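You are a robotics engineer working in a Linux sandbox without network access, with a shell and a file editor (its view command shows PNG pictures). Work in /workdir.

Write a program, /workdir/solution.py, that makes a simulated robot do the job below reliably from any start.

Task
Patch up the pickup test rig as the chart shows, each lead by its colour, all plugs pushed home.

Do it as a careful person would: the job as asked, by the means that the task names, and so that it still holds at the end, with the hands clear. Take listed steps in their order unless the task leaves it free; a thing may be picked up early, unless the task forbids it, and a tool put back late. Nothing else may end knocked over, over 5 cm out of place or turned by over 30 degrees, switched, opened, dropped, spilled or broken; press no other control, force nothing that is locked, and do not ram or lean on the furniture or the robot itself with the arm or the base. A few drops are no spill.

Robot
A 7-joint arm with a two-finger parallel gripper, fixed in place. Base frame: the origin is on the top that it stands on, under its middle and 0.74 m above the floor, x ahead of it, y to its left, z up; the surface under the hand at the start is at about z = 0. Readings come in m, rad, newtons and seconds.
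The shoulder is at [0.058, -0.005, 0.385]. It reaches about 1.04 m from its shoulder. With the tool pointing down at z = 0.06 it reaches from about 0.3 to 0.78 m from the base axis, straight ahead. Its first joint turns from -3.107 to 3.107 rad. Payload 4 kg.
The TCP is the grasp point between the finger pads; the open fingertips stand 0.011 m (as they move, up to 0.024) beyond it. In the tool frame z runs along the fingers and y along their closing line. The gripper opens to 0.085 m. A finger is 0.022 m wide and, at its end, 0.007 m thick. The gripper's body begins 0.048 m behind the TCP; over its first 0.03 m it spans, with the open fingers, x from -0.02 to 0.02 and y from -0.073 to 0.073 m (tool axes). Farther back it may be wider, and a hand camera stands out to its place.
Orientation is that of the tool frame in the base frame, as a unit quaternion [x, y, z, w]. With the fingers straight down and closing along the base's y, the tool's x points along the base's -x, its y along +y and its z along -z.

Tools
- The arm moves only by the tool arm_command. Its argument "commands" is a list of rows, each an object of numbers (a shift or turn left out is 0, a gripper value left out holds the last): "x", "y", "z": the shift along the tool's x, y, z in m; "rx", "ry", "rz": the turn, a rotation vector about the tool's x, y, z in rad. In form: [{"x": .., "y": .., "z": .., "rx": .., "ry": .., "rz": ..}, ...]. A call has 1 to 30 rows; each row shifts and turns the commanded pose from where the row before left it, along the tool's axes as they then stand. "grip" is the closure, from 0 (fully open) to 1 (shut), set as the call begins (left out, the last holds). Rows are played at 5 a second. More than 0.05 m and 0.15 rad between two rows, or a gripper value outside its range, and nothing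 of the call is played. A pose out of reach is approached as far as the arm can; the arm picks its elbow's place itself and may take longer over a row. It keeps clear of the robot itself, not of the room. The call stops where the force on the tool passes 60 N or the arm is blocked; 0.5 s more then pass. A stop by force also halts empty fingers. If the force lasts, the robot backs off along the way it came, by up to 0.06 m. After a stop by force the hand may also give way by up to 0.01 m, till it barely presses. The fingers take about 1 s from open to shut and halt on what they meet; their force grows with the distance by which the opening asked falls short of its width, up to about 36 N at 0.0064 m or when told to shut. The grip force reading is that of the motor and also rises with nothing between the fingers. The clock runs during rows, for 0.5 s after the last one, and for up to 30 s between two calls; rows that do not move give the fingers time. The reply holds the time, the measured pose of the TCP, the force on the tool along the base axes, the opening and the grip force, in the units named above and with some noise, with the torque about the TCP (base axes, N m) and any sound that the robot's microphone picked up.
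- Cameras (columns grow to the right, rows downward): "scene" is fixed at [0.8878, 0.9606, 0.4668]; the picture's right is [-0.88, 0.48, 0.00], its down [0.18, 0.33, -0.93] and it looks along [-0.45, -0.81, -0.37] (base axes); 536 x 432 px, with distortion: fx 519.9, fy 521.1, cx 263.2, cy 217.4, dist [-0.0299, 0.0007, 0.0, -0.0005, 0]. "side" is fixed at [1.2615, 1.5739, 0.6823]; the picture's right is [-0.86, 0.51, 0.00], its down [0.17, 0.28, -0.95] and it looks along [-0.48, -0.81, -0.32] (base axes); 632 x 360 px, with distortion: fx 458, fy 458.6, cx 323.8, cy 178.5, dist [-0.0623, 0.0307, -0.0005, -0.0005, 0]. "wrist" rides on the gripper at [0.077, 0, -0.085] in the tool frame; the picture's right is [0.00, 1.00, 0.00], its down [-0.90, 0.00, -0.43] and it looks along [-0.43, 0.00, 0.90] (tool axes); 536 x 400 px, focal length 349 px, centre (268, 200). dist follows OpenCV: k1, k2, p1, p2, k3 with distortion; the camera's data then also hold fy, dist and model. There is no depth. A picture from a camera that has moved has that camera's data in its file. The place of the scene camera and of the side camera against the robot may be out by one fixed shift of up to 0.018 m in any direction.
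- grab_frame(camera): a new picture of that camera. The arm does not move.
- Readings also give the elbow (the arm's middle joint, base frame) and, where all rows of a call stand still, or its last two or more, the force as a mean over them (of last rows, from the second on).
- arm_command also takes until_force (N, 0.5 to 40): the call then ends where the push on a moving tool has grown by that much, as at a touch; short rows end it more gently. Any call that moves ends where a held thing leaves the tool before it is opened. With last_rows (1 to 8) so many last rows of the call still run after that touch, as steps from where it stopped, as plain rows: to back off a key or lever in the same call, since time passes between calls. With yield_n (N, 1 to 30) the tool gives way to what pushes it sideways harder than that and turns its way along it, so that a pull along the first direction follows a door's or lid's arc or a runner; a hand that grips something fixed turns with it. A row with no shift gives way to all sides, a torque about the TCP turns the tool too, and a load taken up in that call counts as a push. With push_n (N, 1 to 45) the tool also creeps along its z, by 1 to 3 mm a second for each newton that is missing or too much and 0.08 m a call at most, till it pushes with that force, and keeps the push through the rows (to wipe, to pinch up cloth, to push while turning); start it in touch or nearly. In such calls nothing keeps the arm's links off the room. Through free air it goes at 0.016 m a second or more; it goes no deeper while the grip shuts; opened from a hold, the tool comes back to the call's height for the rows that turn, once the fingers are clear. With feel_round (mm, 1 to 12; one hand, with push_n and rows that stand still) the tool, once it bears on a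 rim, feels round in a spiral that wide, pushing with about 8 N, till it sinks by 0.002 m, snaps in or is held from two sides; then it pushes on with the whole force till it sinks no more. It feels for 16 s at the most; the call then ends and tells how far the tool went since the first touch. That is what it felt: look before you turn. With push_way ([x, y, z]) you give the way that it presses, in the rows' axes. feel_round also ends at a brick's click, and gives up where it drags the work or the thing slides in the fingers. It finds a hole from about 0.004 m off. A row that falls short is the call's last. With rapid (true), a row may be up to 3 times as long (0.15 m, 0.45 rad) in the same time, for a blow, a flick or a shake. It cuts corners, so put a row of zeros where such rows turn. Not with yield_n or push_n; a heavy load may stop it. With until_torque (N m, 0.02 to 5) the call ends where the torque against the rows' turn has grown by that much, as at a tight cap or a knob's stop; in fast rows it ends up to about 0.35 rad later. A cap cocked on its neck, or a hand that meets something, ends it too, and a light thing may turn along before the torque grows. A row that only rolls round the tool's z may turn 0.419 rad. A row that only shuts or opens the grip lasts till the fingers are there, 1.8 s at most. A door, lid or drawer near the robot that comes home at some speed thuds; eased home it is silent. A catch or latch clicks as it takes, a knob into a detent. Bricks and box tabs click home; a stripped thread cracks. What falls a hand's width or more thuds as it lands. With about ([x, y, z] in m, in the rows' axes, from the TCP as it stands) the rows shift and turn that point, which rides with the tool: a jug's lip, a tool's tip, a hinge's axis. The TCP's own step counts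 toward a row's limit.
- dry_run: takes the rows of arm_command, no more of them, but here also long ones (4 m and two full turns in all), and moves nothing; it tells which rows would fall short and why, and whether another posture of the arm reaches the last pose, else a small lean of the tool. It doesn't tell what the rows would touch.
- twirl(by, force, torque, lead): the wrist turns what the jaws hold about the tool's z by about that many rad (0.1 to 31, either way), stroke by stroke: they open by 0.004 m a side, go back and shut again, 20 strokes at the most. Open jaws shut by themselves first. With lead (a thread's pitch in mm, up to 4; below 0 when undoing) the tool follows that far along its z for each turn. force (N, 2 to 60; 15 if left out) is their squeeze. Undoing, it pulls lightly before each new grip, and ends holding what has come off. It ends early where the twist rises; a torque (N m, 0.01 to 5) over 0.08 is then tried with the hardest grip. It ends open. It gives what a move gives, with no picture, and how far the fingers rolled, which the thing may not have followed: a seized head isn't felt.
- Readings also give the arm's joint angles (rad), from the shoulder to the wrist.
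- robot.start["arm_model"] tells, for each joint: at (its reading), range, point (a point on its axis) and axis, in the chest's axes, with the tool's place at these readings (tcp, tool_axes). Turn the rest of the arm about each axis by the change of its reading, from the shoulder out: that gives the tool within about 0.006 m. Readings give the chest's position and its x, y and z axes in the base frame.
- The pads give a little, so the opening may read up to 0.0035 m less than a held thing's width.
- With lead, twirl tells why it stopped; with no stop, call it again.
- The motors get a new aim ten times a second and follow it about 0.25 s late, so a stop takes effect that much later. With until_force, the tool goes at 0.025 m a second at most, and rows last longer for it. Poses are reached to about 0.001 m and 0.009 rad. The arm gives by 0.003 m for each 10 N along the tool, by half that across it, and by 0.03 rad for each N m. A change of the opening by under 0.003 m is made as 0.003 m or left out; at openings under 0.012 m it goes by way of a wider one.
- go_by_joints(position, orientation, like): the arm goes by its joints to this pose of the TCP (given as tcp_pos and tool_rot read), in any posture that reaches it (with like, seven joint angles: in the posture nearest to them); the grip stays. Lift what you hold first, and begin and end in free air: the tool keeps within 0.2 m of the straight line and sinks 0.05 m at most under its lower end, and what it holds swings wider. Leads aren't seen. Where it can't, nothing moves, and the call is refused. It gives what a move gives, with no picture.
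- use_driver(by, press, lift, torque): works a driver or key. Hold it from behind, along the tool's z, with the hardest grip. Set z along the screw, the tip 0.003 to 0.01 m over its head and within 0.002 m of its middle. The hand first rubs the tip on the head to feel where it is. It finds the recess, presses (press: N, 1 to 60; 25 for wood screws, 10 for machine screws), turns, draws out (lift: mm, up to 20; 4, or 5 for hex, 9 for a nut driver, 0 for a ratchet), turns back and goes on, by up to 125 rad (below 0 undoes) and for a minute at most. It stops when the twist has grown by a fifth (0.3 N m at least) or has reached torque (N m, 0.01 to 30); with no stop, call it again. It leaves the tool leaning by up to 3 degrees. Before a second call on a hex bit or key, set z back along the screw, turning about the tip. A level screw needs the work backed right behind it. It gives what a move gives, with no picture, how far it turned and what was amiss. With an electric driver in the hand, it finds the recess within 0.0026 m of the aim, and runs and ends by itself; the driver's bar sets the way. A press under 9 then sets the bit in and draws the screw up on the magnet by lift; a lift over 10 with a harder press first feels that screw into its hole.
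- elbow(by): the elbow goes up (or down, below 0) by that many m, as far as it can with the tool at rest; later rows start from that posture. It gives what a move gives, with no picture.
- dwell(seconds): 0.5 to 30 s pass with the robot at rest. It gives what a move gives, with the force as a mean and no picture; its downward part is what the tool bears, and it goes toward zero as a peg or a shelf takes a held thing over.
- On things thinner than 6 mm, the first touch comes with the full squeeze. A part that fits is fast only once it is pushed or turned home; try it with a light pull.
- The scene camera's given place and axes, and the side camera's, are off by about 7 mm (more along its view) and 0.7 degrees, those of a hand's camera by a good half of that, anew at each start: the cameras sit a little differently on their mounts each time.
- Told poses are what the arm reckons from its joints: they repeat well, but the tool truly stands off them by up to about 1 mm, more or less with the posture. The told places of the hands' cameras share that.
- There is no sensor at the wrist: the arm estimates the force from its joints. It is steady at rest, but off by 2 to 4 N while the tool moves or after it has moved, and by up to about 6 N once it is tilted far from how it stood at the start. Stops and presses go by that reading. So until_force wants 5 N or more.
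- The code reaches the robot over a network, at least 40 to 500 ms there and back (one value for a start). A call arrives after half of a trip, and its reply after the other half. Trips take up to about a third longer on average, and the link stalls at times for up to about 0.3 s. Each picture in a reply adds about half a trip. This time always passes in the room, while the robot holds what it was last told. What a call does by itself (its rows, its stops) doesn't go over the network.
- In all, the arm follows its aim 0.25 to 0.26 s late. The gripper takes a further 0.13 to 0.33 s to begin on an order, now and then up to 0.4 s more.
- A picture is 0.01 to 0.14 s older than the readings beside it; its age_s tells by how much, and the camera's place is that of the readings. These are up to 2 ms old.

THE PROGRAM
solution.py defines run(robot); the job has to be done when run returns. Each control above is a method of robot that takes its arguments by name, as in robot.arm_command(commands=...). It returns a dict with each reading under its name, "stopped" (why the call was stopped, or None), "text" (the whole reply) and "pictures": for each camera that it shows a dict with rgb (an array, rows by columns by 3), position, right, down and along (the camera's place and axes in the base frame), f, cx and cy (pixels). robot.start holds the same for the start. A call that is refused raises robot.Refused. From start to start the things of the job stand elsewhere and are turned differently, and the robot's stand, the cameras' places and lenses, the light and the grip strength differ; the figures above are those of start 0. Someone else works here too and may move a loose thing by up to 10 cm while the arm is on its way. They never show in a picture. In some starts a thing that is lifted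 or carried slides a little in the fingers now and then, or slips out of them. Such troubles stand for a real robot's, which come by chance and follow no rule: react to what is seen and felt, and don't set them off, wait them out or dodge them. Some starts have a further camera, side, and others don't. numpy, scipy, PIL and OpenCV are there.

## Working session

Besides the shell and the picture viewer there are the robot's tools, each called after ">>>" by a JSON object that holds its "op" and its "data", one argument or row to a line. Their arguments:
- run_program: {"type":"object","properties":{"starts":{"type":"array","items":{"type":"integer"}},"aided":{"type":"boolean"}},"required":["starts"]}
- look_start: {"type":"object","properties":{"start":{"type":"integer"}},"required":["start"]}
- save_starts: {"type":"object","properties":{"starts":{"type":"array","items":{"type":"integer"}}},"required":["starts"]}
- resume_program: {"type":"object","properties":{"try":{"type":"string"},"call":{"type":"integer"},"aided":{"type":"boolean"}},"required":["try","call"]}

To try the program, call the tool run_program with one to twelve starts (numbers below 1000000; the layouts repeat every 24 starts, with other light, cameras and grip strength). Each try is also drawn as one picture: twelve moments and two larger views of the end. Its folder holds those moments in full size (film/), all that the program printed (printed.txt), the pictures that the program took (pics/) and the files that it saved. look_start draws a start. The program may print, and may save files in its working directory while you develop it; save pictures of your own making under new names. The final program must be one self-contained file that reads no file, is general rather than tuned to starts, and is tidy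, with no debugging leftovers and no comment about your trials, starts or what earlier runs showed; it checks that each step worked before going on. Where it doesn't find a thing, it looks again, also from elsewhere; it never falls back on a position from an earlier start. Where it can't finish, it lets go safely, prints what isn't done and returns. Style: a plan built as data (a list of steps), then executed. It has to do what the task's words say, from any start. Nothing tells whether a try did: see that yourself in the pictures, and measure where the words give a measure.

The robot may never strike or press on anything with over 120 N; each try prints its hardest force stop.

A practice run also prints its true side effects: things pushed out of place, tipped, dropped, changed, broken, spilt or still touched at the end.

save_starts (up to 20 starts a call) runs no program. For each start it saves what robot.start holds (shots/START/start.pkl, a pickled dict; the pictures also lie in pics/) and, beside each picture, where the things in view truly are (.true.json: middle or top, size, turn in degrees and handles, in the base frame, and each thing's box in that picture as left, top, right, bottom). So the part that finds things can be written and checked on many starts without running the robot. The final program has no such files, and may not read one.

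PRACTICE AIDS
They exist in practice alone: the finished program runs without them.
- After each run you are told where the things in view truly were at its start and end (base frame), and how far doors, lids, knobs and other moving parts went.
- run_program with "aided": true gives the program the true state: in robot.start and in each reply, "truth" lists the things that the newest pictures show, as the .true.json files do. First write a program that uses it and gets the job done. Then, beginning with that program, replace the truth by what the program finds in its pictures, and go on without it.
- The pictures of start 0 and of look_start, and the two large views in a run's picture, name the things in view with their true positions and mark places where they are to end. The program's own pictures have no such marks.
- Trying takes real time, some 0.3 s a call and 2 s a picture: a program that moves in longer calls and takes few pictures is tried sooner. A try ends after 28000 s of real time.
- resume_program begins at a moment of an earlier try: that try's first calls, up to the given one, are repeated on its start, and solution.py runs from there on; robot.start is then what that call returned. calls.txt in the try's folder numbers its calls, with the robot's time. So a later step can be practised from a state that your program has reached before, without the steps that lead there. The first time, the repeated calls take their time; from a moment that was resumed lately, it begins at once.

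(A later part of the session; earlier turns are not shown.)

```bash
cd /workdir && cat src/p3.py
```

```text
# ---------------------------------------------------------------- motion

def course(poses, step, blend):
    """Poses a step apart along straight legs; so many rows blend at the ends and corners."""
    poses = np.asarray(poses, float)
    legs = np.diff(poses, axis=0)
    angles = np.hypot(legs[:, 3], np.linalg.norm(legs[:, 4:], axis=1))
    rows = np.maximum(np.linalg.norm(legs[:, :3], axis=1) / step, angles / 0.135)
    times = np.r_[0, np.cumsum(rows + 1e-6)]
    ticks = np.linspace(0, times[-1], int(np.ceil(times[-1])) + 1)[1:]
    dense = np.stack([np.interp(ticks, times, column) for column in poses.T], 1)
    padded = np.vstack([[poses[0]] * (blend - 1) + list(dense) + [poses[-1]] * (blend - 1)])
    return np.lib.stride_tricks.sliding_window_view(padded, blend, axis=0).mean(-1)


def rows_along(start, poses, most=(0.049, 0.148)):
    """Command rows from the start through the poses, none longer than most (m, rad)."""
    rows, here = [], start
    for pose in poses:
        angle = Rotation.from_matrix(axes_of(here).T @ axes_of(pose)).magnitude()
        parts = 1 + int(max(np.linalg.norm(pose[:3] - here[:3]) / most[0], angle / most[1]))
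        for there in np.linspace(here, pose, parts + 1)[1:]:
            axes = axes_of(here)
            twist = Rotation.from_matrix(axes.T @ axes_of(there)).as_rotvec()
            values = map(float, [*axes.T @ (there[:3] - here[:3]), *twist])
            rows.append(dict(zip(("x", "y", "z", "rx", "ry", "rz"), values)))
            here = there
    return rows


def wound_pose(position, axes, angles):
    """The pose with as many full turns in its yaw as the wrist's joints have made."""
    twist = angles[6] + angles[4] * np.cos(angles[5]) - np.pi
    return pose_of(position, axes, bearing(wrist_of(pose_of(position, axes))) + twist)


class Joints:
    """The arm's joints, from the model that the robot gives of itself."""

    def __init__(self, start):
        model, chest = start["arm_model"], np.array(start["chest axes"], float)
        self.at, self.range = np.array(model["at"]), np.array(model["range"]).T
        self.points = model["point"] @ chest + start["chest position"]
        self.axes = unit(model["axis"] @ chest)
        self.tcp = model["tcp"] @ chest + start["chest position"]
        self.tool = (model["tool_axes"] @ chest).T
        self.solved = {}

    def forward(self, angles):
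        """The TCP's positions and the tool's axes for rows of joint angles."""
        positions, axes = np.tile(self.tcp, (len(angles), 1)), self.tool
        for k in reversed(range(7)):
            turns = Rotation.from_rotvec(np.outer(angles[:, k] - self.at[k], self.axes[k]))
            positions = turns.apply(positions - self.points[k]) + self.points[k]
            axes = turns.as_matrix() @ axes
        return positions, axes

    def elbow_room(self, angles):
        """The elbow's distance from the robot's pole, for rows of joint angles."""
        elbows = np.tile(self.points[3], (len(angles), 1))
        for k in reversed(range(3)):
            turns = Rotation.from_rotvec(np.outer(angles[:, k] - self.at[k], self.axes[k]))
            elbows = turns.apply(elbows - self.points[k]) + self.points[k]
        return np.linalg.norm(elbows[:, :2] - POLE, axis=1)

    def solve(self, pose):
        """Angles for the pose with the elbow up and the wrist clear of its stops, or None."""
        def misfit(angles):
            positions, axes = self.forward(angles)
            twist = Rotation.from_matrix(axes @ axes_of(pose).T).as_rotvec()
            return np.c_[300 * (positions - pose[:3]), 100 * twist, 0.5 * angles[:, [2, 4]],
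                         2 * np.maximum(np.abs(angles[:, 6]) - 2.5, 0),
                         30 * np.maximum(0.18 - self.elbow_room(angles), 0)]

        def slopes(angles):
            errors = misfit(angles + np.vstack([np.zeros(7), 1e-6 * np.eye(7)]))
            return (errors[1:] - errors[0]).T / 1e-6

        if tuple(pose) not in self.solved:
            low, high = self.range + [[0.01], [-0.01]]
            first = [bearing(wrist_of(pose)), 0.6, 0, 1.7, 0, 0.8, twist_of(pose) + np.pi]
            fit = least_squares(lambda angles: misfit(angles[None])[0],
                                np.clip(first, low + 0.2, high - 0.2), slopes, (low, high), max_nfev=60)
            self.solved[tuple(pose)] = fit.x if np.abs(fit.fun[:6]).max() < 0.5 else None
        return self.solved[tuple(pose)]

    def path(self, angles, stops):
        """Rows of joint angles that lead from these through the stops, or None."""
        path = [angles]
        for stop in stops:
            goal = self.solve(stop)
            if goal is None:
                return None
            if np.abs(goal - path[-1]).max() > 0.01:
                parts = 1 + int(abs(goal[0] - path[-1][0]) / 1.1)
                path += list(np.linspace(path[-1], goal, parts + 1)[1:])

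    def poses(self, path):
        """The hand's poses on the way along a path."""
        angles = np.vstack([path[0]] + [np.linspace(a, b, 4 + int(np.abs(b - a).max() / 0.12))
                                        for a, b in zip(path, path[1:])])
        return np.array([wound_pose(*frame) for frame in zip(*self.forward(angles), angles)])


class Arm:
    """Moves the hand, and keeps track of the pose that it was last told."""

    def __init__(self, robot):
        self.robot, self.reply, self.heard = robot, robot.start, ""
        self.joints, self.opening = Joints(robot.start), FULL_OPENING
        self.aim = self.pose()

    def angles(self):
        return np.array(self.reply["joint angles"])

    def pose(self):
        axes = Rotation.from_quat(self.reply["tool_rot"]).as_matrix()
        return wound_pose(self.reply["tcp_pos"], axes, self.angles())

    def width(self):
        return self.reply["gripper_width"]

    def arrive(self, reply, aim):
        """Take in the reply to a move. Returns True if the force asked for ended the move."""
        self.reply, stopped = reply, reply["stopped"]
        self.heard += str(reply.get("heard") or "")
        self.aim = self.pose() if stopped else aim
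        if stopped and "as much as was asked" not in stopped:
            raise Trouble("the arm was stopped: " + stopped)
        return bool(stopped)

    def send(self, rows, aim, **options):
        grip = float(np.clip(1 - self.opening / FULL_OPENING, 0, 1))
        return self.arrive(self.robot.arm_command(commands=rows, grip=grip, **options), aim)

    def grip(self, opening):
        if opening != self.opening:
            self.opening = opening
            self.send([{"x": 0.0}], self.aim)

    def go(self, path):
        """Follow a path of joint angles through free air; tells whether the arm did."""
        for angles in path[1:]:
            (position,), (axes,) = self.joints.forward(angles[None])
            try:
                reply = self.robot.go_by_joints(
                    position=position.tolist(), like=angles.tolist(),
                    orientation=Rotation.from_matrix(axes).as_quat().tolist())
            except self.robot.Refused:
                return False
            self.arrive(reply, wound_pose(position, axes, angles))
            self.check_place()
        return True

    def check_place(self):
        if np.linalg.norm((self.pose() - self.aim)[:3]) > 0.012:
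            raise Trouble("the hand did not get to where it was sent")

    def follow(self, stops, step=0.012):
        """Go through a few poses nearby, on straight lines."""
        poses = within_reach(course([self.aim, *stops], step, 2))
        for first in range(0, len(poses), 15):
            part = poses[first:first + 15]
            self.send(rows_along(self.aim, part), part[-1])
        self.check_place()

    def settle(self, pose):
        """Go to the pose, and once more if the joints' friction leaves much over."""
        self.follow([pose])
        error = (pose - self.pose())[:3]
        if np.linalg.norm(error) > 0.0013:
            self.follow([shifted(pose, 0.6 * error)])

    def press(self, by, force, step=0.0015):
        """Creep by this much until the force is met; tells whether it was."""
        end = shifted(self.aim, by)
        rows = rows_along(self.aim, course([self.aim, end], max(step, np.linalg.norm(by) / 29), 1))
        return self.send(rows, end, until_force=force)

    def relax(self):
        """Stop pushing, and stay put."""
        self.send(rows_along(self.aim, [self.pose()]), self.pose())


def routes(start, end, height):
    """Stops from start to end, the short ways first: up to a height, across, and down."""
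    low = max(height, min(start[2], end[2]))
    for z in sorted({round(max(low, level), 3) for level in (0, 0.17, 0.25, 0.34, 0.44)}):
        rise, drop = (shifted(pose, UP * (z - pose[2]) * (z > pose[2] + 0.015)) for pose in (start, end))
        for parts in (1, 3):
            stops = within_twist(within_reach(np.linspace(rise, drop, parts + 1)))
            yield [*stops[int(rise[2] == start[2]):len(stops) - int(drop[2] == end[2])], end]


# ---------------------------------------------------------------- planning

def best_view(rig, points, height, start):
    """Hand poses with the camera at this height, first those that show most of the points."""
    cameras = rig.world(grid(np.arange(-0.55, 0.56, 0.1), np.arange(-0.04, 0.5, 0.08), [height]))
    points = points[::1 + len(points) // 300]
    cameras = cameras[np.linalg.norm(cameras[:, None] - points, axis=-1).min(1) < 1.1 * height]
    shares = np.array([0.03, 0.06, 0.08, 0.1, 0.16, 0.22])[:, None, None, None] / height
    open_sight = rig.distance(points + shares * (cameras[:, None] - points)).min(0) > 0
    open_sight &= np.linalg.norm(cameras[:, None] - points, axis=-1) < 1.35 * height
    poses, scores = [], []
    for yaw, tilt in grid(np.arange(16) * np.pi / 8 + rig.yaw, [-0.3, 0.0, 0.25]):
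        axes = hand_axes(yaw, tilt)
        tried = np.tile(pose_of(np.zeros(3), axes), (len(cameras), 1))
        tried[:, :3] = cameras - axes @ CAMERA_AT
        seen = (points - cameras[:, None]) @ (axes @ CAMERA_AXES)
        right, down = seen[..., 0] / seen[..., 2], seen[..., 1] / seen[..., 2]
        shown = (open_sight & (np.abs(right) < 0.68) & (down > -0.48) & (down < 0.1)).mean(1)
        for k in np.flatnonzero((reach_margin(tried) > 0.005) & (shown > 0)):
            for pose in windings(tried[k]):
                effort = 0.03 * abs(pose[3] - start[3]) + 0.1 * np.linalg.norm((pose - start)[:3])
                poses.append(pose)
                scores.append(shown[k] * (1 - effort))
    poses = [poses[k] for k in np.argsort(scores)[::-1][:60]]
    return [pose for pose in poses if rig.clearance(pose, FULL_OPENING)[0] > 0.02]


class Grasp:
    """A way to hold a lying plug, with the fingertips down on the table. The pads' middle is
    back from the pin's tip; a flipped hand has its camera on the side of the pin.
    direct tells whether the plug can go into a socket from this hold."""

    def __init__(self, plug, tilt, roll, back, opening, flipped=False):
        self.plug, self.opening = plug, opening
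        self.direct = plug.radius == BODY_RADIUS and not flipped
        axes = hand_axes(bearing(plug.way) + np.pi * flipped, tilt, roll)
        held = plug.tip - back * plug.way
        corners = grid([-0.011, 0.011], np.array([-1, 1]) * (opening / 2 + 0.007), [FINGER_TIP])
        depth = (held[2] + (corners @ axes[2]).min()) / axes[2, 2]
        self.pose = pose_of(held - depth * axes[:, 2], axes)
        self.note_hold(self.pose)
        body = self.tip - np.outer(np.arange(PIN, BODY_END, 0.001), self.way)
        self.hold = (np.clip(FINGER_TIP - body[:, 2], 0, 0.005) / 0.11
                     * ramp(-np.abs(body[:, 0]), -0.0115, -0.0105)).sum()
        self.cost = 1.5 * (1 - self.hold) + 0.5 * abs(roll) + 0.3 * abs(tilt) + 0.3 * (opening < 0.02)

    def note_hold(self, pose):
        """Keep the plug's tip and way in the axes of the tool, whose fingers centre it."""
        axes = axes_of(pose) * [1, 0, 1]
        self.tip, self.way = (self.plug.tip - pose[:3]) @ axes, unit(self.plug.way @ axes)

    def correct(self, picture):
        """Take in how the held plug has slid and pitched, by the least change that explains
        where the ends of its body appear."""
        position, axes = picture.tool()
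        tip, way = position + axes @ self.tip, axes @ self.way
        shifts, sharpness = body_ends(picture, self.plug.colour, tip, way)
        if sharpness.min() < 0.1:
            raise Trouble("the plug is not seen between the fingers")
        up, pivot = np.cross(self.way, [0, 1, 0]), self.tip[0] / self.way[0]
        ends = np.array([PIN, BODY_END])
        sight = self.tip - np.outer(ends, self.way) + 0.0045 * up - CAMERA_AT
        slants = -(sight @ self.way) / (sight @ up)
        spread = np.array([0.002, 0.001, 0.06])
        effects = np.c_[np.ones(2), slants, slants * (pivot - ends)] * spread
        weights = np.linalg.solve(effects @ effects.T + 0.00025 ** 2 * np.eye(2), shifts)
        slide, rise, pitch = spread * (weights @ effects)
        self.tip = self.tip + slide * self.way + (rise + pitch * pivot) * up
        self.tip[1] += side_offset(picture, tip, way) @ axes[:, 1]
        self.way = unit(self.way + pitch * up)


def insertions(rig, grasp, socket):
    """(cost, pose) with the held plug level and its tip at the socket's mouth, the best first."""
    way, tilt = heading(rig.yaw), np.arctan2(grasp.way[2], -grasp.way[0])
    rolls = np.array([0, -0.1, 0.1, -0.2, 0.2, -0.3, 0.3, -0.42, 0.42])
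    axes = [hand_axes(rig.yaw, tilt, roll) for roll in rolls]
    poses = np.array([pose_of(rig.socket(socket) - a @ grasp.tip, a) for a in axes])
    home = shifted(poses, PIN * way)
    reach = np.minimum(reach_margin(home), reach_margin(shifted(poses, -STAND_OFF * way)))
    clear = rig.clearance(home, RELEASE, but=socket)
    costs = np.abs(rolls) + 0.6 * ramp(-reach, -0.015, 0) + 0.8 * ramp(-clear, -0.007, -0.002)
    return [(costs[k], poses[k]) for k in np.argsort(costs) if reach[k] > 0 and clear[k] > 0.001]


def clutter(table, grasp):
    """What lies where the fingers come down, as a cost."""
    axes, plug = axes_of(grasp.pose), grasp.plug
    aside = np.linspace(0.0095, grasp.opening / 2 + 0.008, 6)
    prints = grid(np.linspace(-0.012, 0.012, 9), np.r_[aside, -aside], [FINGER_TIP])
    prints = prints @ axes.T + grasp.pose[:3]
    cost = 4 * np.mean(table.at(prints) > table.OTHER)
    for other in table.plugs:
        if other is not plug and np.linalg.norm(other.middle - plug.middle) < 0.07:
            spine = other.tip - np.outer(np.linspace(0.004, PLUG_END, 12), other.way)
            gap = np.linalg.norm((prints[:, None] - spine)[..., :2], axis=-1).min()
            cost += 1.5 * ramp(-gap, -BODY_RADIUS - 0.002, -BODY_RADIUS + 0.002)
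    return cost


def best_grasp(table, plug, sockets):
    """The best grasp for bringing the plug into one of the sockets, or None. It may be one
    that only serves to lay the plug somewhere else first."""
    rig, grasps, best = table.rig, [], None
    tilts = (0.0, 0.09, 0.17, 0.26, 0.35, 0.44, 0.52, 0.62, -0.09, -0.17, -0.26, -0.35, -0.44, -0.52)
    for tilt, back, flipped in itertools.product(tilts, (0.028, 0.031, 0.034, 0.037, 0.041), (0, 1)):
        tried = [Grasp(plug, tilt, roll, back, opening, flipped)
                 for roll in (0.0, -0.08, 0.08, -0.16, 0.16) for opening in OPENINGS]
        for grasp, margin in zip(tried, reach_margin([grasp.pose for grasp in tried])):
            if margin > 0 and grasp.hold > 0.15:
                grasp.cost += 0.5 * ramp(-margin, -0.015, 0) + REGRASP * (not grasp.direct)
                grasps.append(grasp)
    for grasp in sorted(grasps, key=lambda grasp: grasp.cost):
        if best and grasp.cost >= best.cost:
            break
        clear = rig.clearance([grasp.pose, hover_of(grasp.pose)], grasp.opening).min()
        if clear < 0.004:
            continue
        grasp.cost += clutter(table, grasp) + 0.5 * ramp(-clear, -0.012, -0.004)
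        if grasp.direct and not (best and grasp.cost >= best.cost):
            costs = [cost for socket in sockets for cost, _ in insertions(rig, grasp, socket)]
            cost = min(costs, default=np.inf) + 1.5 * ramp(-grasp.hold, -0.6, -0.2)
            grasp.cost += min(cost, REGRASP)
            grasp.direct = cost < REGRASP
        if not best or grasp.cost < best.cost:
            best = grasp
    return best


def awkwardness(rig, spots):
    """How hard it is for the hand to come down at these spots of the table, from 0 to 2."""
    upright = np.c_[spots * [1, 1, 0] + FINGER_TIP * UP, 0 * spots]
    return (ramp(-rig.distance(spots + 0.06 * UP), -0.11, -0.04)
            + ramp(-reach_margin(upright), -0.06, 0))


def hover_of(pose):
    return within_reach(drawn_back(pose, HOVER))


def approach_of(rig, insertion):
    return within_reach(shifted(drawn_back(insertion, 0.05), -0.025 * heading(rig.yaw)))


def swing_cost(rig, sockets, grasp_pose, insertion):
    """For the second plug's way from the table to its socket: 0 if the lead ends as a plain
    bow, more if it gets a loop. The poses count their full turns."""
    first, second = sockets
    chord = bearing(grasp_pose[:3] - rig.socket(first, PLUG_END))
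    swing = insertion[3] - grasp_pose[3]
    bend = wrap(chord - rig.yaw - np.pi) + wrap(grasp_pose[3] - chord) + swing
    return abs(bend - np.pi * np.sign(second - first)) / (2 * np.pi) + 0.05 * abs(swing)


def landings(table, sockets):
    """(cost, socket, way): where the free plug can be laid when the held one goes into that
    socket. The way leads from the socket to the free plug."""
    rig, room, found = table.rig, table.room(), []
    waiting = [code for colour, code in table.CODES.items() if colour not in rig.filled.values()]
    for pair, angle in itertools.product((sockets, sockets[::-1]), np.arange(-1.5, 1.51, 0.1)):
        yaw = rig.yaw + np.pi + angle
        track = rig.socket(pair[0], PLUG_END) * [1, 1, 0] + np.outer(
            np.linspace(0, TOUCH_DOWN, 80), heading(yaw))
        spot = track[0] + LAID * heading(yaw)
        poses = [np.r_[spot[:2], 0.025, yaw + off, 0, 0] for off in (-0.7, 0.0, 0.7)]
        ends = windings(np.r_[rig.socket(pair[1], 0.03), rig.yaw, 0, 0])
        swings = [min(swing_cost(rig, pair, start, end) for start in windings(pose) for end in ends)
                  for pose in poses]
        solid = rig.distance(track[-20:] + 0.08 * UP).min()
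        cost = (3 * ramp(-reach_margin(poses[1]), -0.04, 0.04) + 3 * ramp(-solid, -0.13, -0.03)
                + 2 * ramp(-table.at(track[-20:], room).min(), -0.07, 0)
                + 0.4 * np.isin(table.at(track), waiting).any() + 0.2 * angle ** 2 + np.mean(swings))
        if solid > 0.03:
            found.append((cost, pair[0], heading(yaw)))
    return sorted(found, key=lambda landing: landing[0])


def laying_legs(landing, end):
    """From above the landing spot down to the end, in an arc that keeps the lead stretched."""
    span = (end[:3] - landing) * [1, 1, 0]
    legs = [np.r_[landing + 0.04 * heading(end[3]) + HANG * UP, end[3], 0, 0]]
    last = np.arctan2(end[2], np.linalg.norm(span))
    for share in (0.0, 0.25, 0.5, 0.75):
        angle = np.pi / 2 + share * (last - np.pi / 2)
        radius = STRETCHED + share * (np.hypot(end[2], np.linalg.norm(span)) - STRETCHED)
        place = landing + radius * (np.cos(angle) * unit(span) + np.sin(angle) * UP)
        legs.append(np.r_[place + 0.04 * (1 - share) * heading(end[3]), end[3], share * end[4:]])
    return list(within_twist(within_reach(legs))) + [end]


def resting_poses(table, grasp, start, anchor):
    """Poses that lay the held plug where it is easy to take again, the best first.
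    The anchor is where the cord leaves the lead's other plug, if that sits in its socket."""
    rig, poses, costs = table.rig, [], []
    spots = table.spots()
    moved = np.linalg.norm((spots - start[:3])[:, :2], axis=1)
    wanted = 0.25 if grasp.plug.radius == CORD_RADIUS else 0.0
    base = 3 * (ramp(-table.at(spots, table.room()), -0.06, -0.015) + awkwardness(rig, spots)
                + np.abs(moved - wanted))
    for swing in np.arange(-3, 3.1, 0.5):
        axes = turn(z=start[3] + swing - grasp.pose[3]) @ axes_of(grasp.pose)
        tried = shifted(pose_of(UP * grasp.pose[2], axes, start[3] + swing), spots)
        cost = base + 0.2 * abs(swing)
        usable = (reach_margin(tried) > 0.005) & (np.abs(twist_of(tried) + np.pi) < np.pi)
        if anchor is not None:
            chords = spots - anchor
            usable &= np.linalg.norm(chords, axis=1) < CORD - 0.04
            cost += 1 - unit(chords) @ axes @ grasp.way
        poses += list(tried[usable])
        costs += list(cost[usable])
    return [poses[k] for k in np.argsort(costs)[:60:4]]


def order_of_leads(table, wiring):
    """The colours in the order in which the leads are least in one another's way."""
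    def hindrance(first, later):
        a, d, _ = table.rig.local(table.points[table.cells == table.CODES[later]]).T
        near = np.exp(-((a - SOCKET_A[wiring[first]].mean()) / 0.18) ** 2 - (d / 0.3) ** 2) * (d > 0)
        return near.sum() / (1 + len(near)) + 0.6 * table.lies_over(later, first)

    costs = {pair: hindrance(*pair) for pair in itertools.permutations(wiring, 2)}
    return min(itertools.permutations(wiring),
               key=lambda order: sum(costs[pair] for pair in itertools.combinations(order, 2)))
```

```bash
cd /workdir && cat src/p4.py
```

```text
# ---------------------------------------------------------------- the job

class Job:
    def __init__(self, robot):
        self.robot, self.arm = robot, Arm(robot)
        self.mount, self.wood = np.zeros(6), None
        self.rig = self.table = self.held = None
        self.wiring, self.spots, self.failures = {}, {}, []

    # Looking and getting about.

    def picture(self):
        data = self.robot.grab_frame(camera="wrist")["pictures"]["wrist"]
        picture = Picture(data, self.mount, self.wood)
        self.wood = picture.wood
        return picture

    def view(self):
        picture = self.picture()
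        picture.hide_fingers(self.arm.width())
        return picture

    def path(self, stops, start=None, allowed=None):
        """A clear path of joint angles through the stops, or None."""
        arm = self.arm
        path = arm.joints.path(arm.angles() if start is None else start, stops)
        if path is None:
            return None
        poses = arm.joints.poses(path)
        clear = self.rig.clearance(poses, max(arm.opening, arm.width()))
        lowest = min(TRAVEL, poses[0, 2], poses[-1, 2]) - 0.015
        if clear.min() < min(0.015, *(clear[[0, -1]] - 0.002)) or poses[:, 2].min() < lowest:
            return None
        return path if allowed is None or allowed(poses) else None

    def travel(self, goals, height=TRAVEL, allowed=None):
        """Go through free air to the first of the goals that can be reached; returns its index."""
        for index, goal in enumerate(goals):
            for stops in routes(self.arm.aim, goal, height):
                path = self.path(stops, allowed=allowed)
                if path is not None and self.arm.go(path):
                    return index
        raise Trouble("no clear way leads there")

    def nearest(self, pose):
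        """The pose in each of its windings, the one with the least turning first."""
        return sorted(windings(pose), key=lambda other: abs(other[3] - self.arm.aim[3]))

    def stand_at(self, a, d, z, swing=0.0, tilt=0.0, height=TRAVEL):
        """Face the rig from this place, turned by the swing as far as the last joint allows."""
        pose = within_reach(pose_of(self.rig.world([a, d, z]), hand_axes(self.rig.yaw, tilt)))
        goals = [within_twist(goal + [0, 0, 0, swing, 0, 0]) for goal in self.nearest(pose)]
        self.travel(goals, height)

    def scan(self, points, height, enough, views):
        """Look at these points of the table, view by view, until enough() or all are seen."""
        for _ in range(views):
            goals = best_view(self.rig, points, height, self.arm.aim)[:6] if len(points) else []
            if not goals:
                break
            self.travel(goals)
            self.table.update(self.view())
            if enough():
                return True
            points = points[~self.table.at(points, self.table.fresh)]
        return False

    # The rig and the chart.

    def locate_rig(self):
        arm = self.arm
        pictures = [Picture(data) for data in self.robot.start["pictures"].values()]
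        arm.follow([shifted(arm.aim, UP * max(0.01, 0.41 - arm.aim[2]))], step=0.03)
        lookouts = itertools.cycle(np.r_[0.42 * heading(way)[:2], 0.43, way - np.pi, 0, 0]
                                   for way in (0.0, 0.9, 1.8, -0.9, -1.8))
        place = find_rig(pictures)
        for _ in range(10):
            if place is None:
                arm.go(arm.joints.path(arm.angles(), [next(lookouts)]))
            else:
                self.rig = Rig(*place)
                self.stand_at(0, 0.13, 0.41, height=0.41)
            picture, expected = self.view(), place
            place = find_rig([picture])
            if place is not None and expected is not None:
                place, count = fit_socket_row(picture, place)
                if np.linalg.norm((place - expected)[:2]) < 0.07 and abs(wrap(place[2] - expected[2])) < 0.4:
                    if count > 5:
                        self.rig = Rig(*place)
                        return self.measure_rig(picture)
                    place = None
        raise Trouble("the rig was not found")

    def measure_rig(self, overview):
        """Find the rig's exact place, and the camera's on the hand, from near the sockets."""
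        rig, pictures = self.rig, [overview]
        sightings = [(overview, sight_holes(overview, rig, 0.003))]
        for a, z, swing in ((-0.12, 0.11, -0.6), (0.0, 0.2, 0.0), (0.12, 0.11, 0.6)):
            self.stand_at(a, 0.06, z, swing)
            pictures.append(self.view())
            holes = sight_holes(pictures[-1], rig, 0.012 if len(sightings) == 1 else 0.006)
            if len(holes) > 1:
                sightings.append((pictures[-1], holes))
                self.mount, misfit = calibrate(sightings, rig)
        if len(sightings) < 3 or misfit > 2:
            raise Trouble("the sockets could not be measured")
        self.table = Table(rig)
        for picture in pictures:
            picture.set_mount(self.mount)
            self.table.update(picture)

    def read_chart(self):
        for a, d, z, tilt in ((0, 0.0, 0.38, 0.78), (0, 0.04, 0.36, 0.9), (0.06, -0.02, 0.42, 0.7),
                              (-0.06, 0.02, 0.38, 0.8)):
            self.stand_at(a, d, z, tilt=tilt)
            self.wiring = read_chart(self.view(), self.rig) or {}
            if self.wiring:
                return
        raise Trouble("the chart could not be read")

    def survey(self):
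        def unseen():
            return spots[self.table.at(spots) == Table.UNSEEN]

        spots = self.table.spots()
        self.scan(unseen(), 0.47, lambda: len(unseen()) < 0.06 * len(spots), views=5)

    def open_sockets(self, colour):
        return [socket for socket in self.wiring[colour] if socket not in self.rig.filled]

    def filled_socket(self, colour):
        """The socket that has one of the lead's plugs in it, or None."""
        return next((socket for socket in self.wiring[colour] if socket in self.rig.filled), None)

    # Taking a plug.

    def search(self, colour):
        """Look for the lead's loose plugs, first where they were left and then everywhere."""
        def found():
            return len(self.table.of_colour(colour)) > 0

        table, socket = self.table, self.filled_socket(colour)
        if colour in self.spots and self.scan(table.spots(self.spots[colour], 0.13), 0.36, found, 2):
            return True
        spots = table.spots() if socket is None else table.spots(self.rig.socket(socket), CORD + 0.12)
        return self.scan(spots, 0.47, found, views=5) or self.scan(spots, 0.3, found, views=9)

    def choose_grasp(self, colour):
        """The best grasp of what is known of the lead, or None. A loose lead whose plugs lie
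        badly is taken by its cord."""
        def best_of(plugs):
            grasps = list(filter(None, (best_grasp(table, plug, sockets) for plug in plugs)))
            for grasp in grasps:
                gaps = [np.linalg.norm(grasp.plug.middle - spot) for spot in self.failures]
                grasp.cost += sum(gap < 0.015 for gap in gaps) - 0.4 * self.is_below(grasp.plug)
            return sorted(grasps, key=lambda grasp: grasp.cost)[:1]

        def handiness(piece):
            return (awkwardness(self.rig, piece.middle[None])[0] - 0.3 * self.is_below(piece)
                    + np.linalg.norm((piece.middle - self.arm.aim[:3])[:2]))

        table, sockets = self.table, self.open_sockets(colour)
        grasps = best_of(table.of_colour(colour))
        if len(sockets) == 2 and not (grasps and grasps[0].cost < 2.6):
            grasps += best_of(sorted(table.cord_pieces(colour), key=handiness)[:12:3])
        grasp = min(grasps, key=lambda grasp: grasp.cost, default=None)
        return grasp if grasp and (len(sockets) == 2 or grasp.cost < 3.5) else None

    def is_below(self, plug):
        """Did the last picture show it, from close by?"""
        fresh = plug in self.table.latest or self.table.at(plug.middle, self.table.fresh)
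        return bool(fresh and np.linalg.norm(plug.middle - self.arm.aim[:3]) < 0.12)

    def close_in(self, colour):
        """Hover over a plug of the lead until a fresh picture confirms a grasp of it.
        Returns the grasp, or None if nothing of the lead lies so that it can be taken."""
        arm, lost = self.arm, False
        self.table.outdate()
        for _ in range(7):
            if not (lost or self.table.of_colour(colour)):
                lost = not self.search(colour)
            grasp = self.choose_grasp(colour)
            if grasp is None:
                break
            self.spots[colour], hovers = grasp.plug.middle, self.hovers(grasp)
            off = min((hover - arm.aim for hover in hovers), key=lambda off: abs(off[3]))
            if self.is_below(grasp.plug) and np.linalg.norm(off[:3]) < 0.025 and np.linalg.norm(off[3:]) < 0.35:
                grasp.pose[3] = arm.aim[3] + wrap(grasp.pose[3] - arm.aim[3])
                return grasp
            arm.grip(OPENINGS[0])
            self.travel(hovers)
            self.table.update(self.view())
        return None

    def hovers(self, grasp):
        """The windings of the pose above a grasp; for a second plug, those that leave no loop."""
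        hovers, sockets = self.nearest(hover_of(grasp.pose)), self.open_sockets(grasp.plug.colour)
        if len(sockets) == 1 and grasp.direct:
            pair = self.filled_socket(grasp.plug.colour), sockets[0]
            ends = windings(insertions(self.rig, grasp, sockets[0])[0][1])
            hovers.sort(key=lambda hover: round(min(
                swing_cost(self.rig, pair, hover, end) for end in ends)))
        return hovers

    def touch_down(self, pose):
        """Come down along the fingers until they touch; returns how far short of the pose."""
        arm, down = self.arm, axes_of(pose)[:, 2]
        arm.follow([drawn_back(pose, 0.03), drawn_back(pose, 0.014)])
        for _ in range(2):
            arm.press((drawn_back(pose, -0.004) - arm.aim)[:3], force=7)
            gap = (pose - arm.pose())[:3] @ down
            if gap < 0.0025:
                break
        return gap

    def take(self, grasp):
        """Set the fingertips down on the table on both sides of the plug, and grip it."""
        arm = self.arm
        self.failures.append(grasp.plug.middle)
        arm.grip(grasp.opening)
        if self.touch_down(grasp.pose) > 0.007:
            raise Trouble("something lies in the fingers' way")
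        grasp.note_hold(arm.pose())
        self.close_on(grasp)
        self.failures.pop()
        self.table.forget(grasp.plug.colour)
        arm.follow([hover_of(grasp.pose)])
        self.check_hold()
        if grasp.direct:
            grasp.correct(self.picture())

    def close_on(self, grasp):
        self.arm.grip(0.0)
        self.check_hold(grasp)
        self.held = grasp

    def check_hold(self, grasp=None):
        if abs(self.arm.width() - 2 * (grasp or self.held).plug.radius) > 0.0018:
            raise Trouble("the plug is not in the fingers as it should be")

    def take_at_socket(self, socket, out=0.0):
        """Grip a plug that stands in its socket."""
        rig, way = self.rig, heading(self.rig.yaw)
        lying = Plug(rig.filled[socket], UP * BODY_RADIUS, way)
        grasps = [Grasp(lying, tilt, 0.0, 0.033, RELEASE) for tilt in (0.0, 0.17, -0.17, 0.35)]
        options = [(cost + grasp.cost, grasp, shifted(pose, (PIN - out) * way))
                   for grasp in grasps for cost, pose in insertions(rig, grasp, socket)]
        if not options:
            raise Trouble("the plug cannot be reached in its socket")
        _, grasp, pose = min(options, key=lambda option: option[0])
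        self.arm.grip(RELEASE + 0.002)
        self.travel(self.nearest(hover_of(pose)))
        pose[3] = self.arm.aim[3] + wrap(pose[3] - self.arm.aim[3])
        self.arm.follow([drawn_back(pose, 0.02)])
        self.arm.press((pose - self.arm.aim)[:3], force=8, step=0.003)
        self.close_on(grasp)

    def unplug(self, socket):
        arm, way = self.arm, heading(self.rig.yaw)
        self.take_at_socket(socket)
        if arm.press(-0.04 * way, force=35, step=0.003):
            self.held = None
            raise Trouble("the plug does not come out")
        self.check_hold()
        del self.rig.filled[socket]
        arm.follow([drawn_back(arm.aim, 0.05)])
        self.held.correct(self.picture())

    # Carrying.

    def hang(self):
        """Lift the held plug until the lead hangs free."""
        arm, rig = self.arm, self.rig
        spots = self.table.spots()
        tops = shifted(np.r_[HANG * UP, arm.aim[3], 0, 0], spots)
        costs = (np.linalg.norm((spots - arm.aim[:3])[:, :2], axis=1)
                 + 0.2 * ramp(-rig.distance(spots + 0.08 * UP), -0.09, 0)
                 + 0.2 * ramp(-reach_margin(tops), 0, 0.15))
        self.travel(within_twist(within_reach(tops[np.argsort(costs)[:40:4]])), height=0)
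        self.check_hold()

    def lay_towards_socket(self):
        """Lay the hanging plug down in the open on the held one's way to a socket.
        Returns the socket and the pose at its mouth."""
        def hangs_clear(poses):
            below = poses[:, None, :3] - (STRETCHED + 0.01) * UP + ring
            return rig.solid_distance(below).min() > 0 and stand_distance(below).min() > -0.03

        arm, rig, grasp = self.arm, self.rig, self.held
        ring = 0.08 * np.array([heading(yaw) for yaw in np.arange(8) * np.pi / 4])
        pair = self.wiring[grasp.plug.colour]
        ways_in = {socket: insertions(rig, grasp, socket)[:2] for socket in pair}
        options = [(cost + extra + 0.03 * abs(end[3] - arm.aim[3]), socket, way, end)
                   for cost, socket, way in landings(self.table, pair)
                   for extra, insertion in ways_in[socket] for end in windings(insertion)]
        for _, socket, way, end in sorted(options, key=lambda option: option[0])[:40]:
            foot = rig.socket(socket, PLUG_END) * [1, 1, 0]
            above, *arc = laying_legs(foot + TOUCH_DOWN * way, approach_of(rig, end))
            start = arm.joints.solve(above)
            if start is not None and self.path(arc, start) is not None:
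                low = self.path([above], allowed=hangs_clear) is not None
                self.travel([above], height=0 if low else HANG + 0.09)
                self.spots[grasp.plug.colour], path = foot + LAID * way, self.path(arc)
                if path is not None and arm.go(path):
                    return socket, end
        raise Trouble("there is no place to lay the lead")

    def slack(self):
        """A test of poses: whether the held plug leaves the cord slack to the plugged one."""
        def span(poses):
            boots = poses[..., :3] + axes_of(poses) @ (grasp.tip - PLUG_END * grasp.way)
            return np.linalg.norm(boots - self.rig.socket(socket, PLUG_END - PIN), axis=-1)

        grasp = self.held
        socket = self.filled_socket(grasp.plug.colour)
        if socket is None:
            return None
        limit = max(CORD - 0.04, span(self.arm.aim) + 0.008)
        return lambda poses: span(poses).max() < limit

    def swing_to_socket(self, socket):
        """Bring the second plug near its socket; returns the socket and the pose at its mouth."""
        rig, pair = self.rig, (self.filled_socket(self.held.plug.colour), socket)
        options = [(cost + 2 * swing_cost(rig, pair, self.arm.aim, end), end)
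                   for cost, insertion in insertions(rig, self.held, socket)[:3]
                   for end in windings(insertion)]
        ends = [end for _, end in sorted(options, key=lambda option: option[0])]
        return socket, ends[self.travel([approach_of(rig, end) for end in ends], 0.09, self.slack())]

    def put_down(self):
        """Lay the held plug on an open part of the table."""
        grasp = self.held
        socket = self.filled_socket(grasp.plug.colour)
        anchor = None if socket is None else self.rig.socket(socket, PLUG_END - PIN)
        poses = [pose for pose in resting_poses(self.table, grasp, self.arm.aim, anchor)
                 if self.rig.clearance([pose, hover_of(pose)], RELEASE).min() > 0.01]
        pose = poses[self.travel([hover_of(pose) for pose in poses], 0.09, self.slack())]
        self.touch_down(pose)
        self.let_go()
        self.table.update(self.view())

    def let_go(self):
        arm = self.arm
        if self.held is not None:
            self.table.forget(self.held.plug.colour)
            self.spots[self.held.plug.colour], self.held = arm.aim[:3], None
        arm.relax()
        arm.grip(max(RELEASE, arm.opening))
        if arm.aim[2] < TRAVEL:
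            arm.follow([drawn_back(arm.aim, HOVER)], step=0.015)

    # Plugging in.

    def pin_at(self, socket):
        """The held pin's tip in the rig's axes, counted from the socket's mouth."""
        pose = self.arm.pose()
        return self.rig.axes @ (pose[:3] + axes_of(pose) @ self.held.tip - self.rig.socket(socket))

    def insert(self, socket, pose):
        """Feel for the socket with the pin, at the likeliest places first, and go into it."""
        arm, rig, way = self.arm, self.rig, heading(self.rig.yaw)
        offsets = grid(np.arange(-10, 11), [0], np.arange(-14, 15)) * 0.0005
        chance = np.exp(-0.5 * ((offsets / [0.0012, 1, 0.002]) ** 2).sum(1))
        catch = np.exp(-(np.linalg.norm(offsets[:, None] - offsets, axis=-1) / 0.0018) ** 4)
        self.check_hold()
        arm.follow([shifted(pose, -(STAND_OFF + 0.006) * way)])
        for _ in range(7):
            self.check_hold()
            self.held.correct(self.picture())
            options = [(cost + 2 * np.linalg.norm((other - pose)[4:]), other)
                       for cost, other in insertions(rig, self.held, socket)]
            if not options:
                raise Trouble("the plug has turned too far in the fingers")
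            pose = min(options, key=lambda option: option[0])[1]
            pose[3] = arm.aim[3] + wrap(pose[3] - arm.aim[3])
            arm.settle(shifted(pose, offsets[(catch @ chance).argmax()] @ rig.axes - STAND_OFF * way))
            arm.heard = ""
            arm.press((STAND_OFF + 0.022) * way, force=9)
            pin = self.pin_at(socket)
            if "snap" in arm.heard or pin[1] < -0.004:
                return
            chance *= 1 - 0.9 * catch[np.linalg.norm(offsets - pin * [1, 0, 1], axis=1).argmin()]
            arm.follow([shifted(arm.pose(), -(STAND_OFF + 0.003) * way)])
        raise Trouble("the pin does not find its socket")

    def push_home(self, socket):
        """Push the plug until it snaps in; if the fingers slide, push it by its shoulder."""
        arm, grasp, way = self.arm, self.held, heading(self.rig.yaw)
        self.rig.filled[socket], self.held = grasp.plug.colour, None
        if "snap" not in arm.heard:
            arm.press(0.028 * way, force=24)
        if "snap" not in arm.heard:
            arm.relax()
            self.check_hold(grasp)
            grasp.correct(self.picture())
            behind = (grasp.tip - BODY_END * grasp.way - [-0.012, 0, 0.015]) * [1, 0, 1]
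            arm.grip(0.0155)
            arm.follow([shifted(arm.aim, axes_of(arm.aim) @ behind)])
            arm.grip(0.0)
            arm.press(0.032 * way, force=35)
        self.let_go()
        out = seat_of(self.picture(), self.rig, socket, grasp.plug.colour)
        if out is None and "snap" not in arm.heard:
            del self.rig.filled[socket]
            raise Trouble("the plug did not stay in its socket")

    # The steps of the plan.

    def plug_in(self, colour, count):
        """Go on until this many of the lead's plugs are in."""
        for _ in range(5):
            if len(self.open_sockets(colour)) <= 2 - count:
                return
            grasp = self.close_in(colour)
            if grasp is not None:
                self.take(grasp)
            elif self.filled_socket(colour) is not None:
                self.unplug(self.filled_socket(colour))
            else:
                raise Trouble("no plug of the lead lies where it can be taken")
            sockets = self.open_sockets(colour)
            if not self.held.direct:
                self.put_down()
                continue
            if len(sockets) == 2:
                self.hang()
                socket, pose = self.lay_towards_socket()
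            else:
                socket, pose = self.swing_to_socket(*sockets)
            self.insert(socket, pose)
            self.push_home(socket)
        if len(self.open_sockets(colour)) > 2 - count:
            raise Trouble("the plug keeps having to be taken again")

    def seats(self, sockets):
        """By how much the plugs stand out of these neighbouring sockets, by the best of up to
        two views; None for a plug that isn't there."""
        seats = dict.fromkeys(sockets)
        for d, z in ((0.02, 0.16), (0.0, 0.13)):
            self.stand_at(SOCKET_A[sockets].mean(), d, z)
            picture = self.view()
            for socket in sockets:
                outs = seats[socket], seat_of(picture, self.rig, socket, self.rig.filled[socket])
                seats[socket] = min((out for out in outs if out is not None), default=None)
            if all(out is not None and out < HOME for out in seats.values()):
                break
        return seats

    def inspect(self):
        """Look at each plug in the rig, and push home any that stands out."""
        for group in np.arange(len(SOCKET_A)).reshape(3, -1):
            sockets = [int(socket) for socket in group if socket in self.rig.filled]
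            for socket, out in (self.seats(sockets) if sockets else {}).items():
                if out is None:
                    self.table.forget(self.rig.filled.pop(socket))
                elif out >= HOME:
                    self.take_at_socket(socket, out)
                    self.arm.heard = ""
                    self.push_home(socket)

    def retire(self):
        self.stand_at(0, 0.1, 0.3)

    def recover(self):
        """Get the hand empty and clear after a step has gone wrong."""
        if self.held is not None and self.arm.width() > CORD_RADIUS:
            with contextlib.suppress(Trouble):
                return self.put_down()
        with contextlib.suppress(Trouble):
            self.let_go()

    def full_leads(self):
        return [colour for colour in self.wiring if not self.open_sockets(colour)]


def execute(job, plan):
    """Run the steps (name, arguments) in turn, each up to TRIES times; tells whether all worked."""
    worked = True
    for name, *arguments in plan:
        for _ in range(TRIES):
            try:
                getattr(job, name)(*arguments)
                break
            except Trouble as trouble:
                print(name, *arguments, "-", trouble)
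                job.recover()
        else:
            worked = False
    return worked


def run(robot):
    job = Job(robot)
    for step in [("locate_rig",), ("read_chart",)]:
        if not execute(job, [step]):
            print("Not done: no lead is plugged in.")
            return
    execute(job, [("survey",)])
    order = order_of_leads(job.table, job.wiring)
    patching = [("plug_in", colour, count) for colour in order for count in (1, 2)]
    for _ in range(3):
        execute(job, patching + [("inspect",)])
        if len(job.full_leads()) == len(order):
            break
    execute(job, [("retire",)])
    left = [colour for colour in order if job.open_sockets(colour)]
    print("Not done: " + ", ".join(left) if left else "All leads are plugged in.")
```

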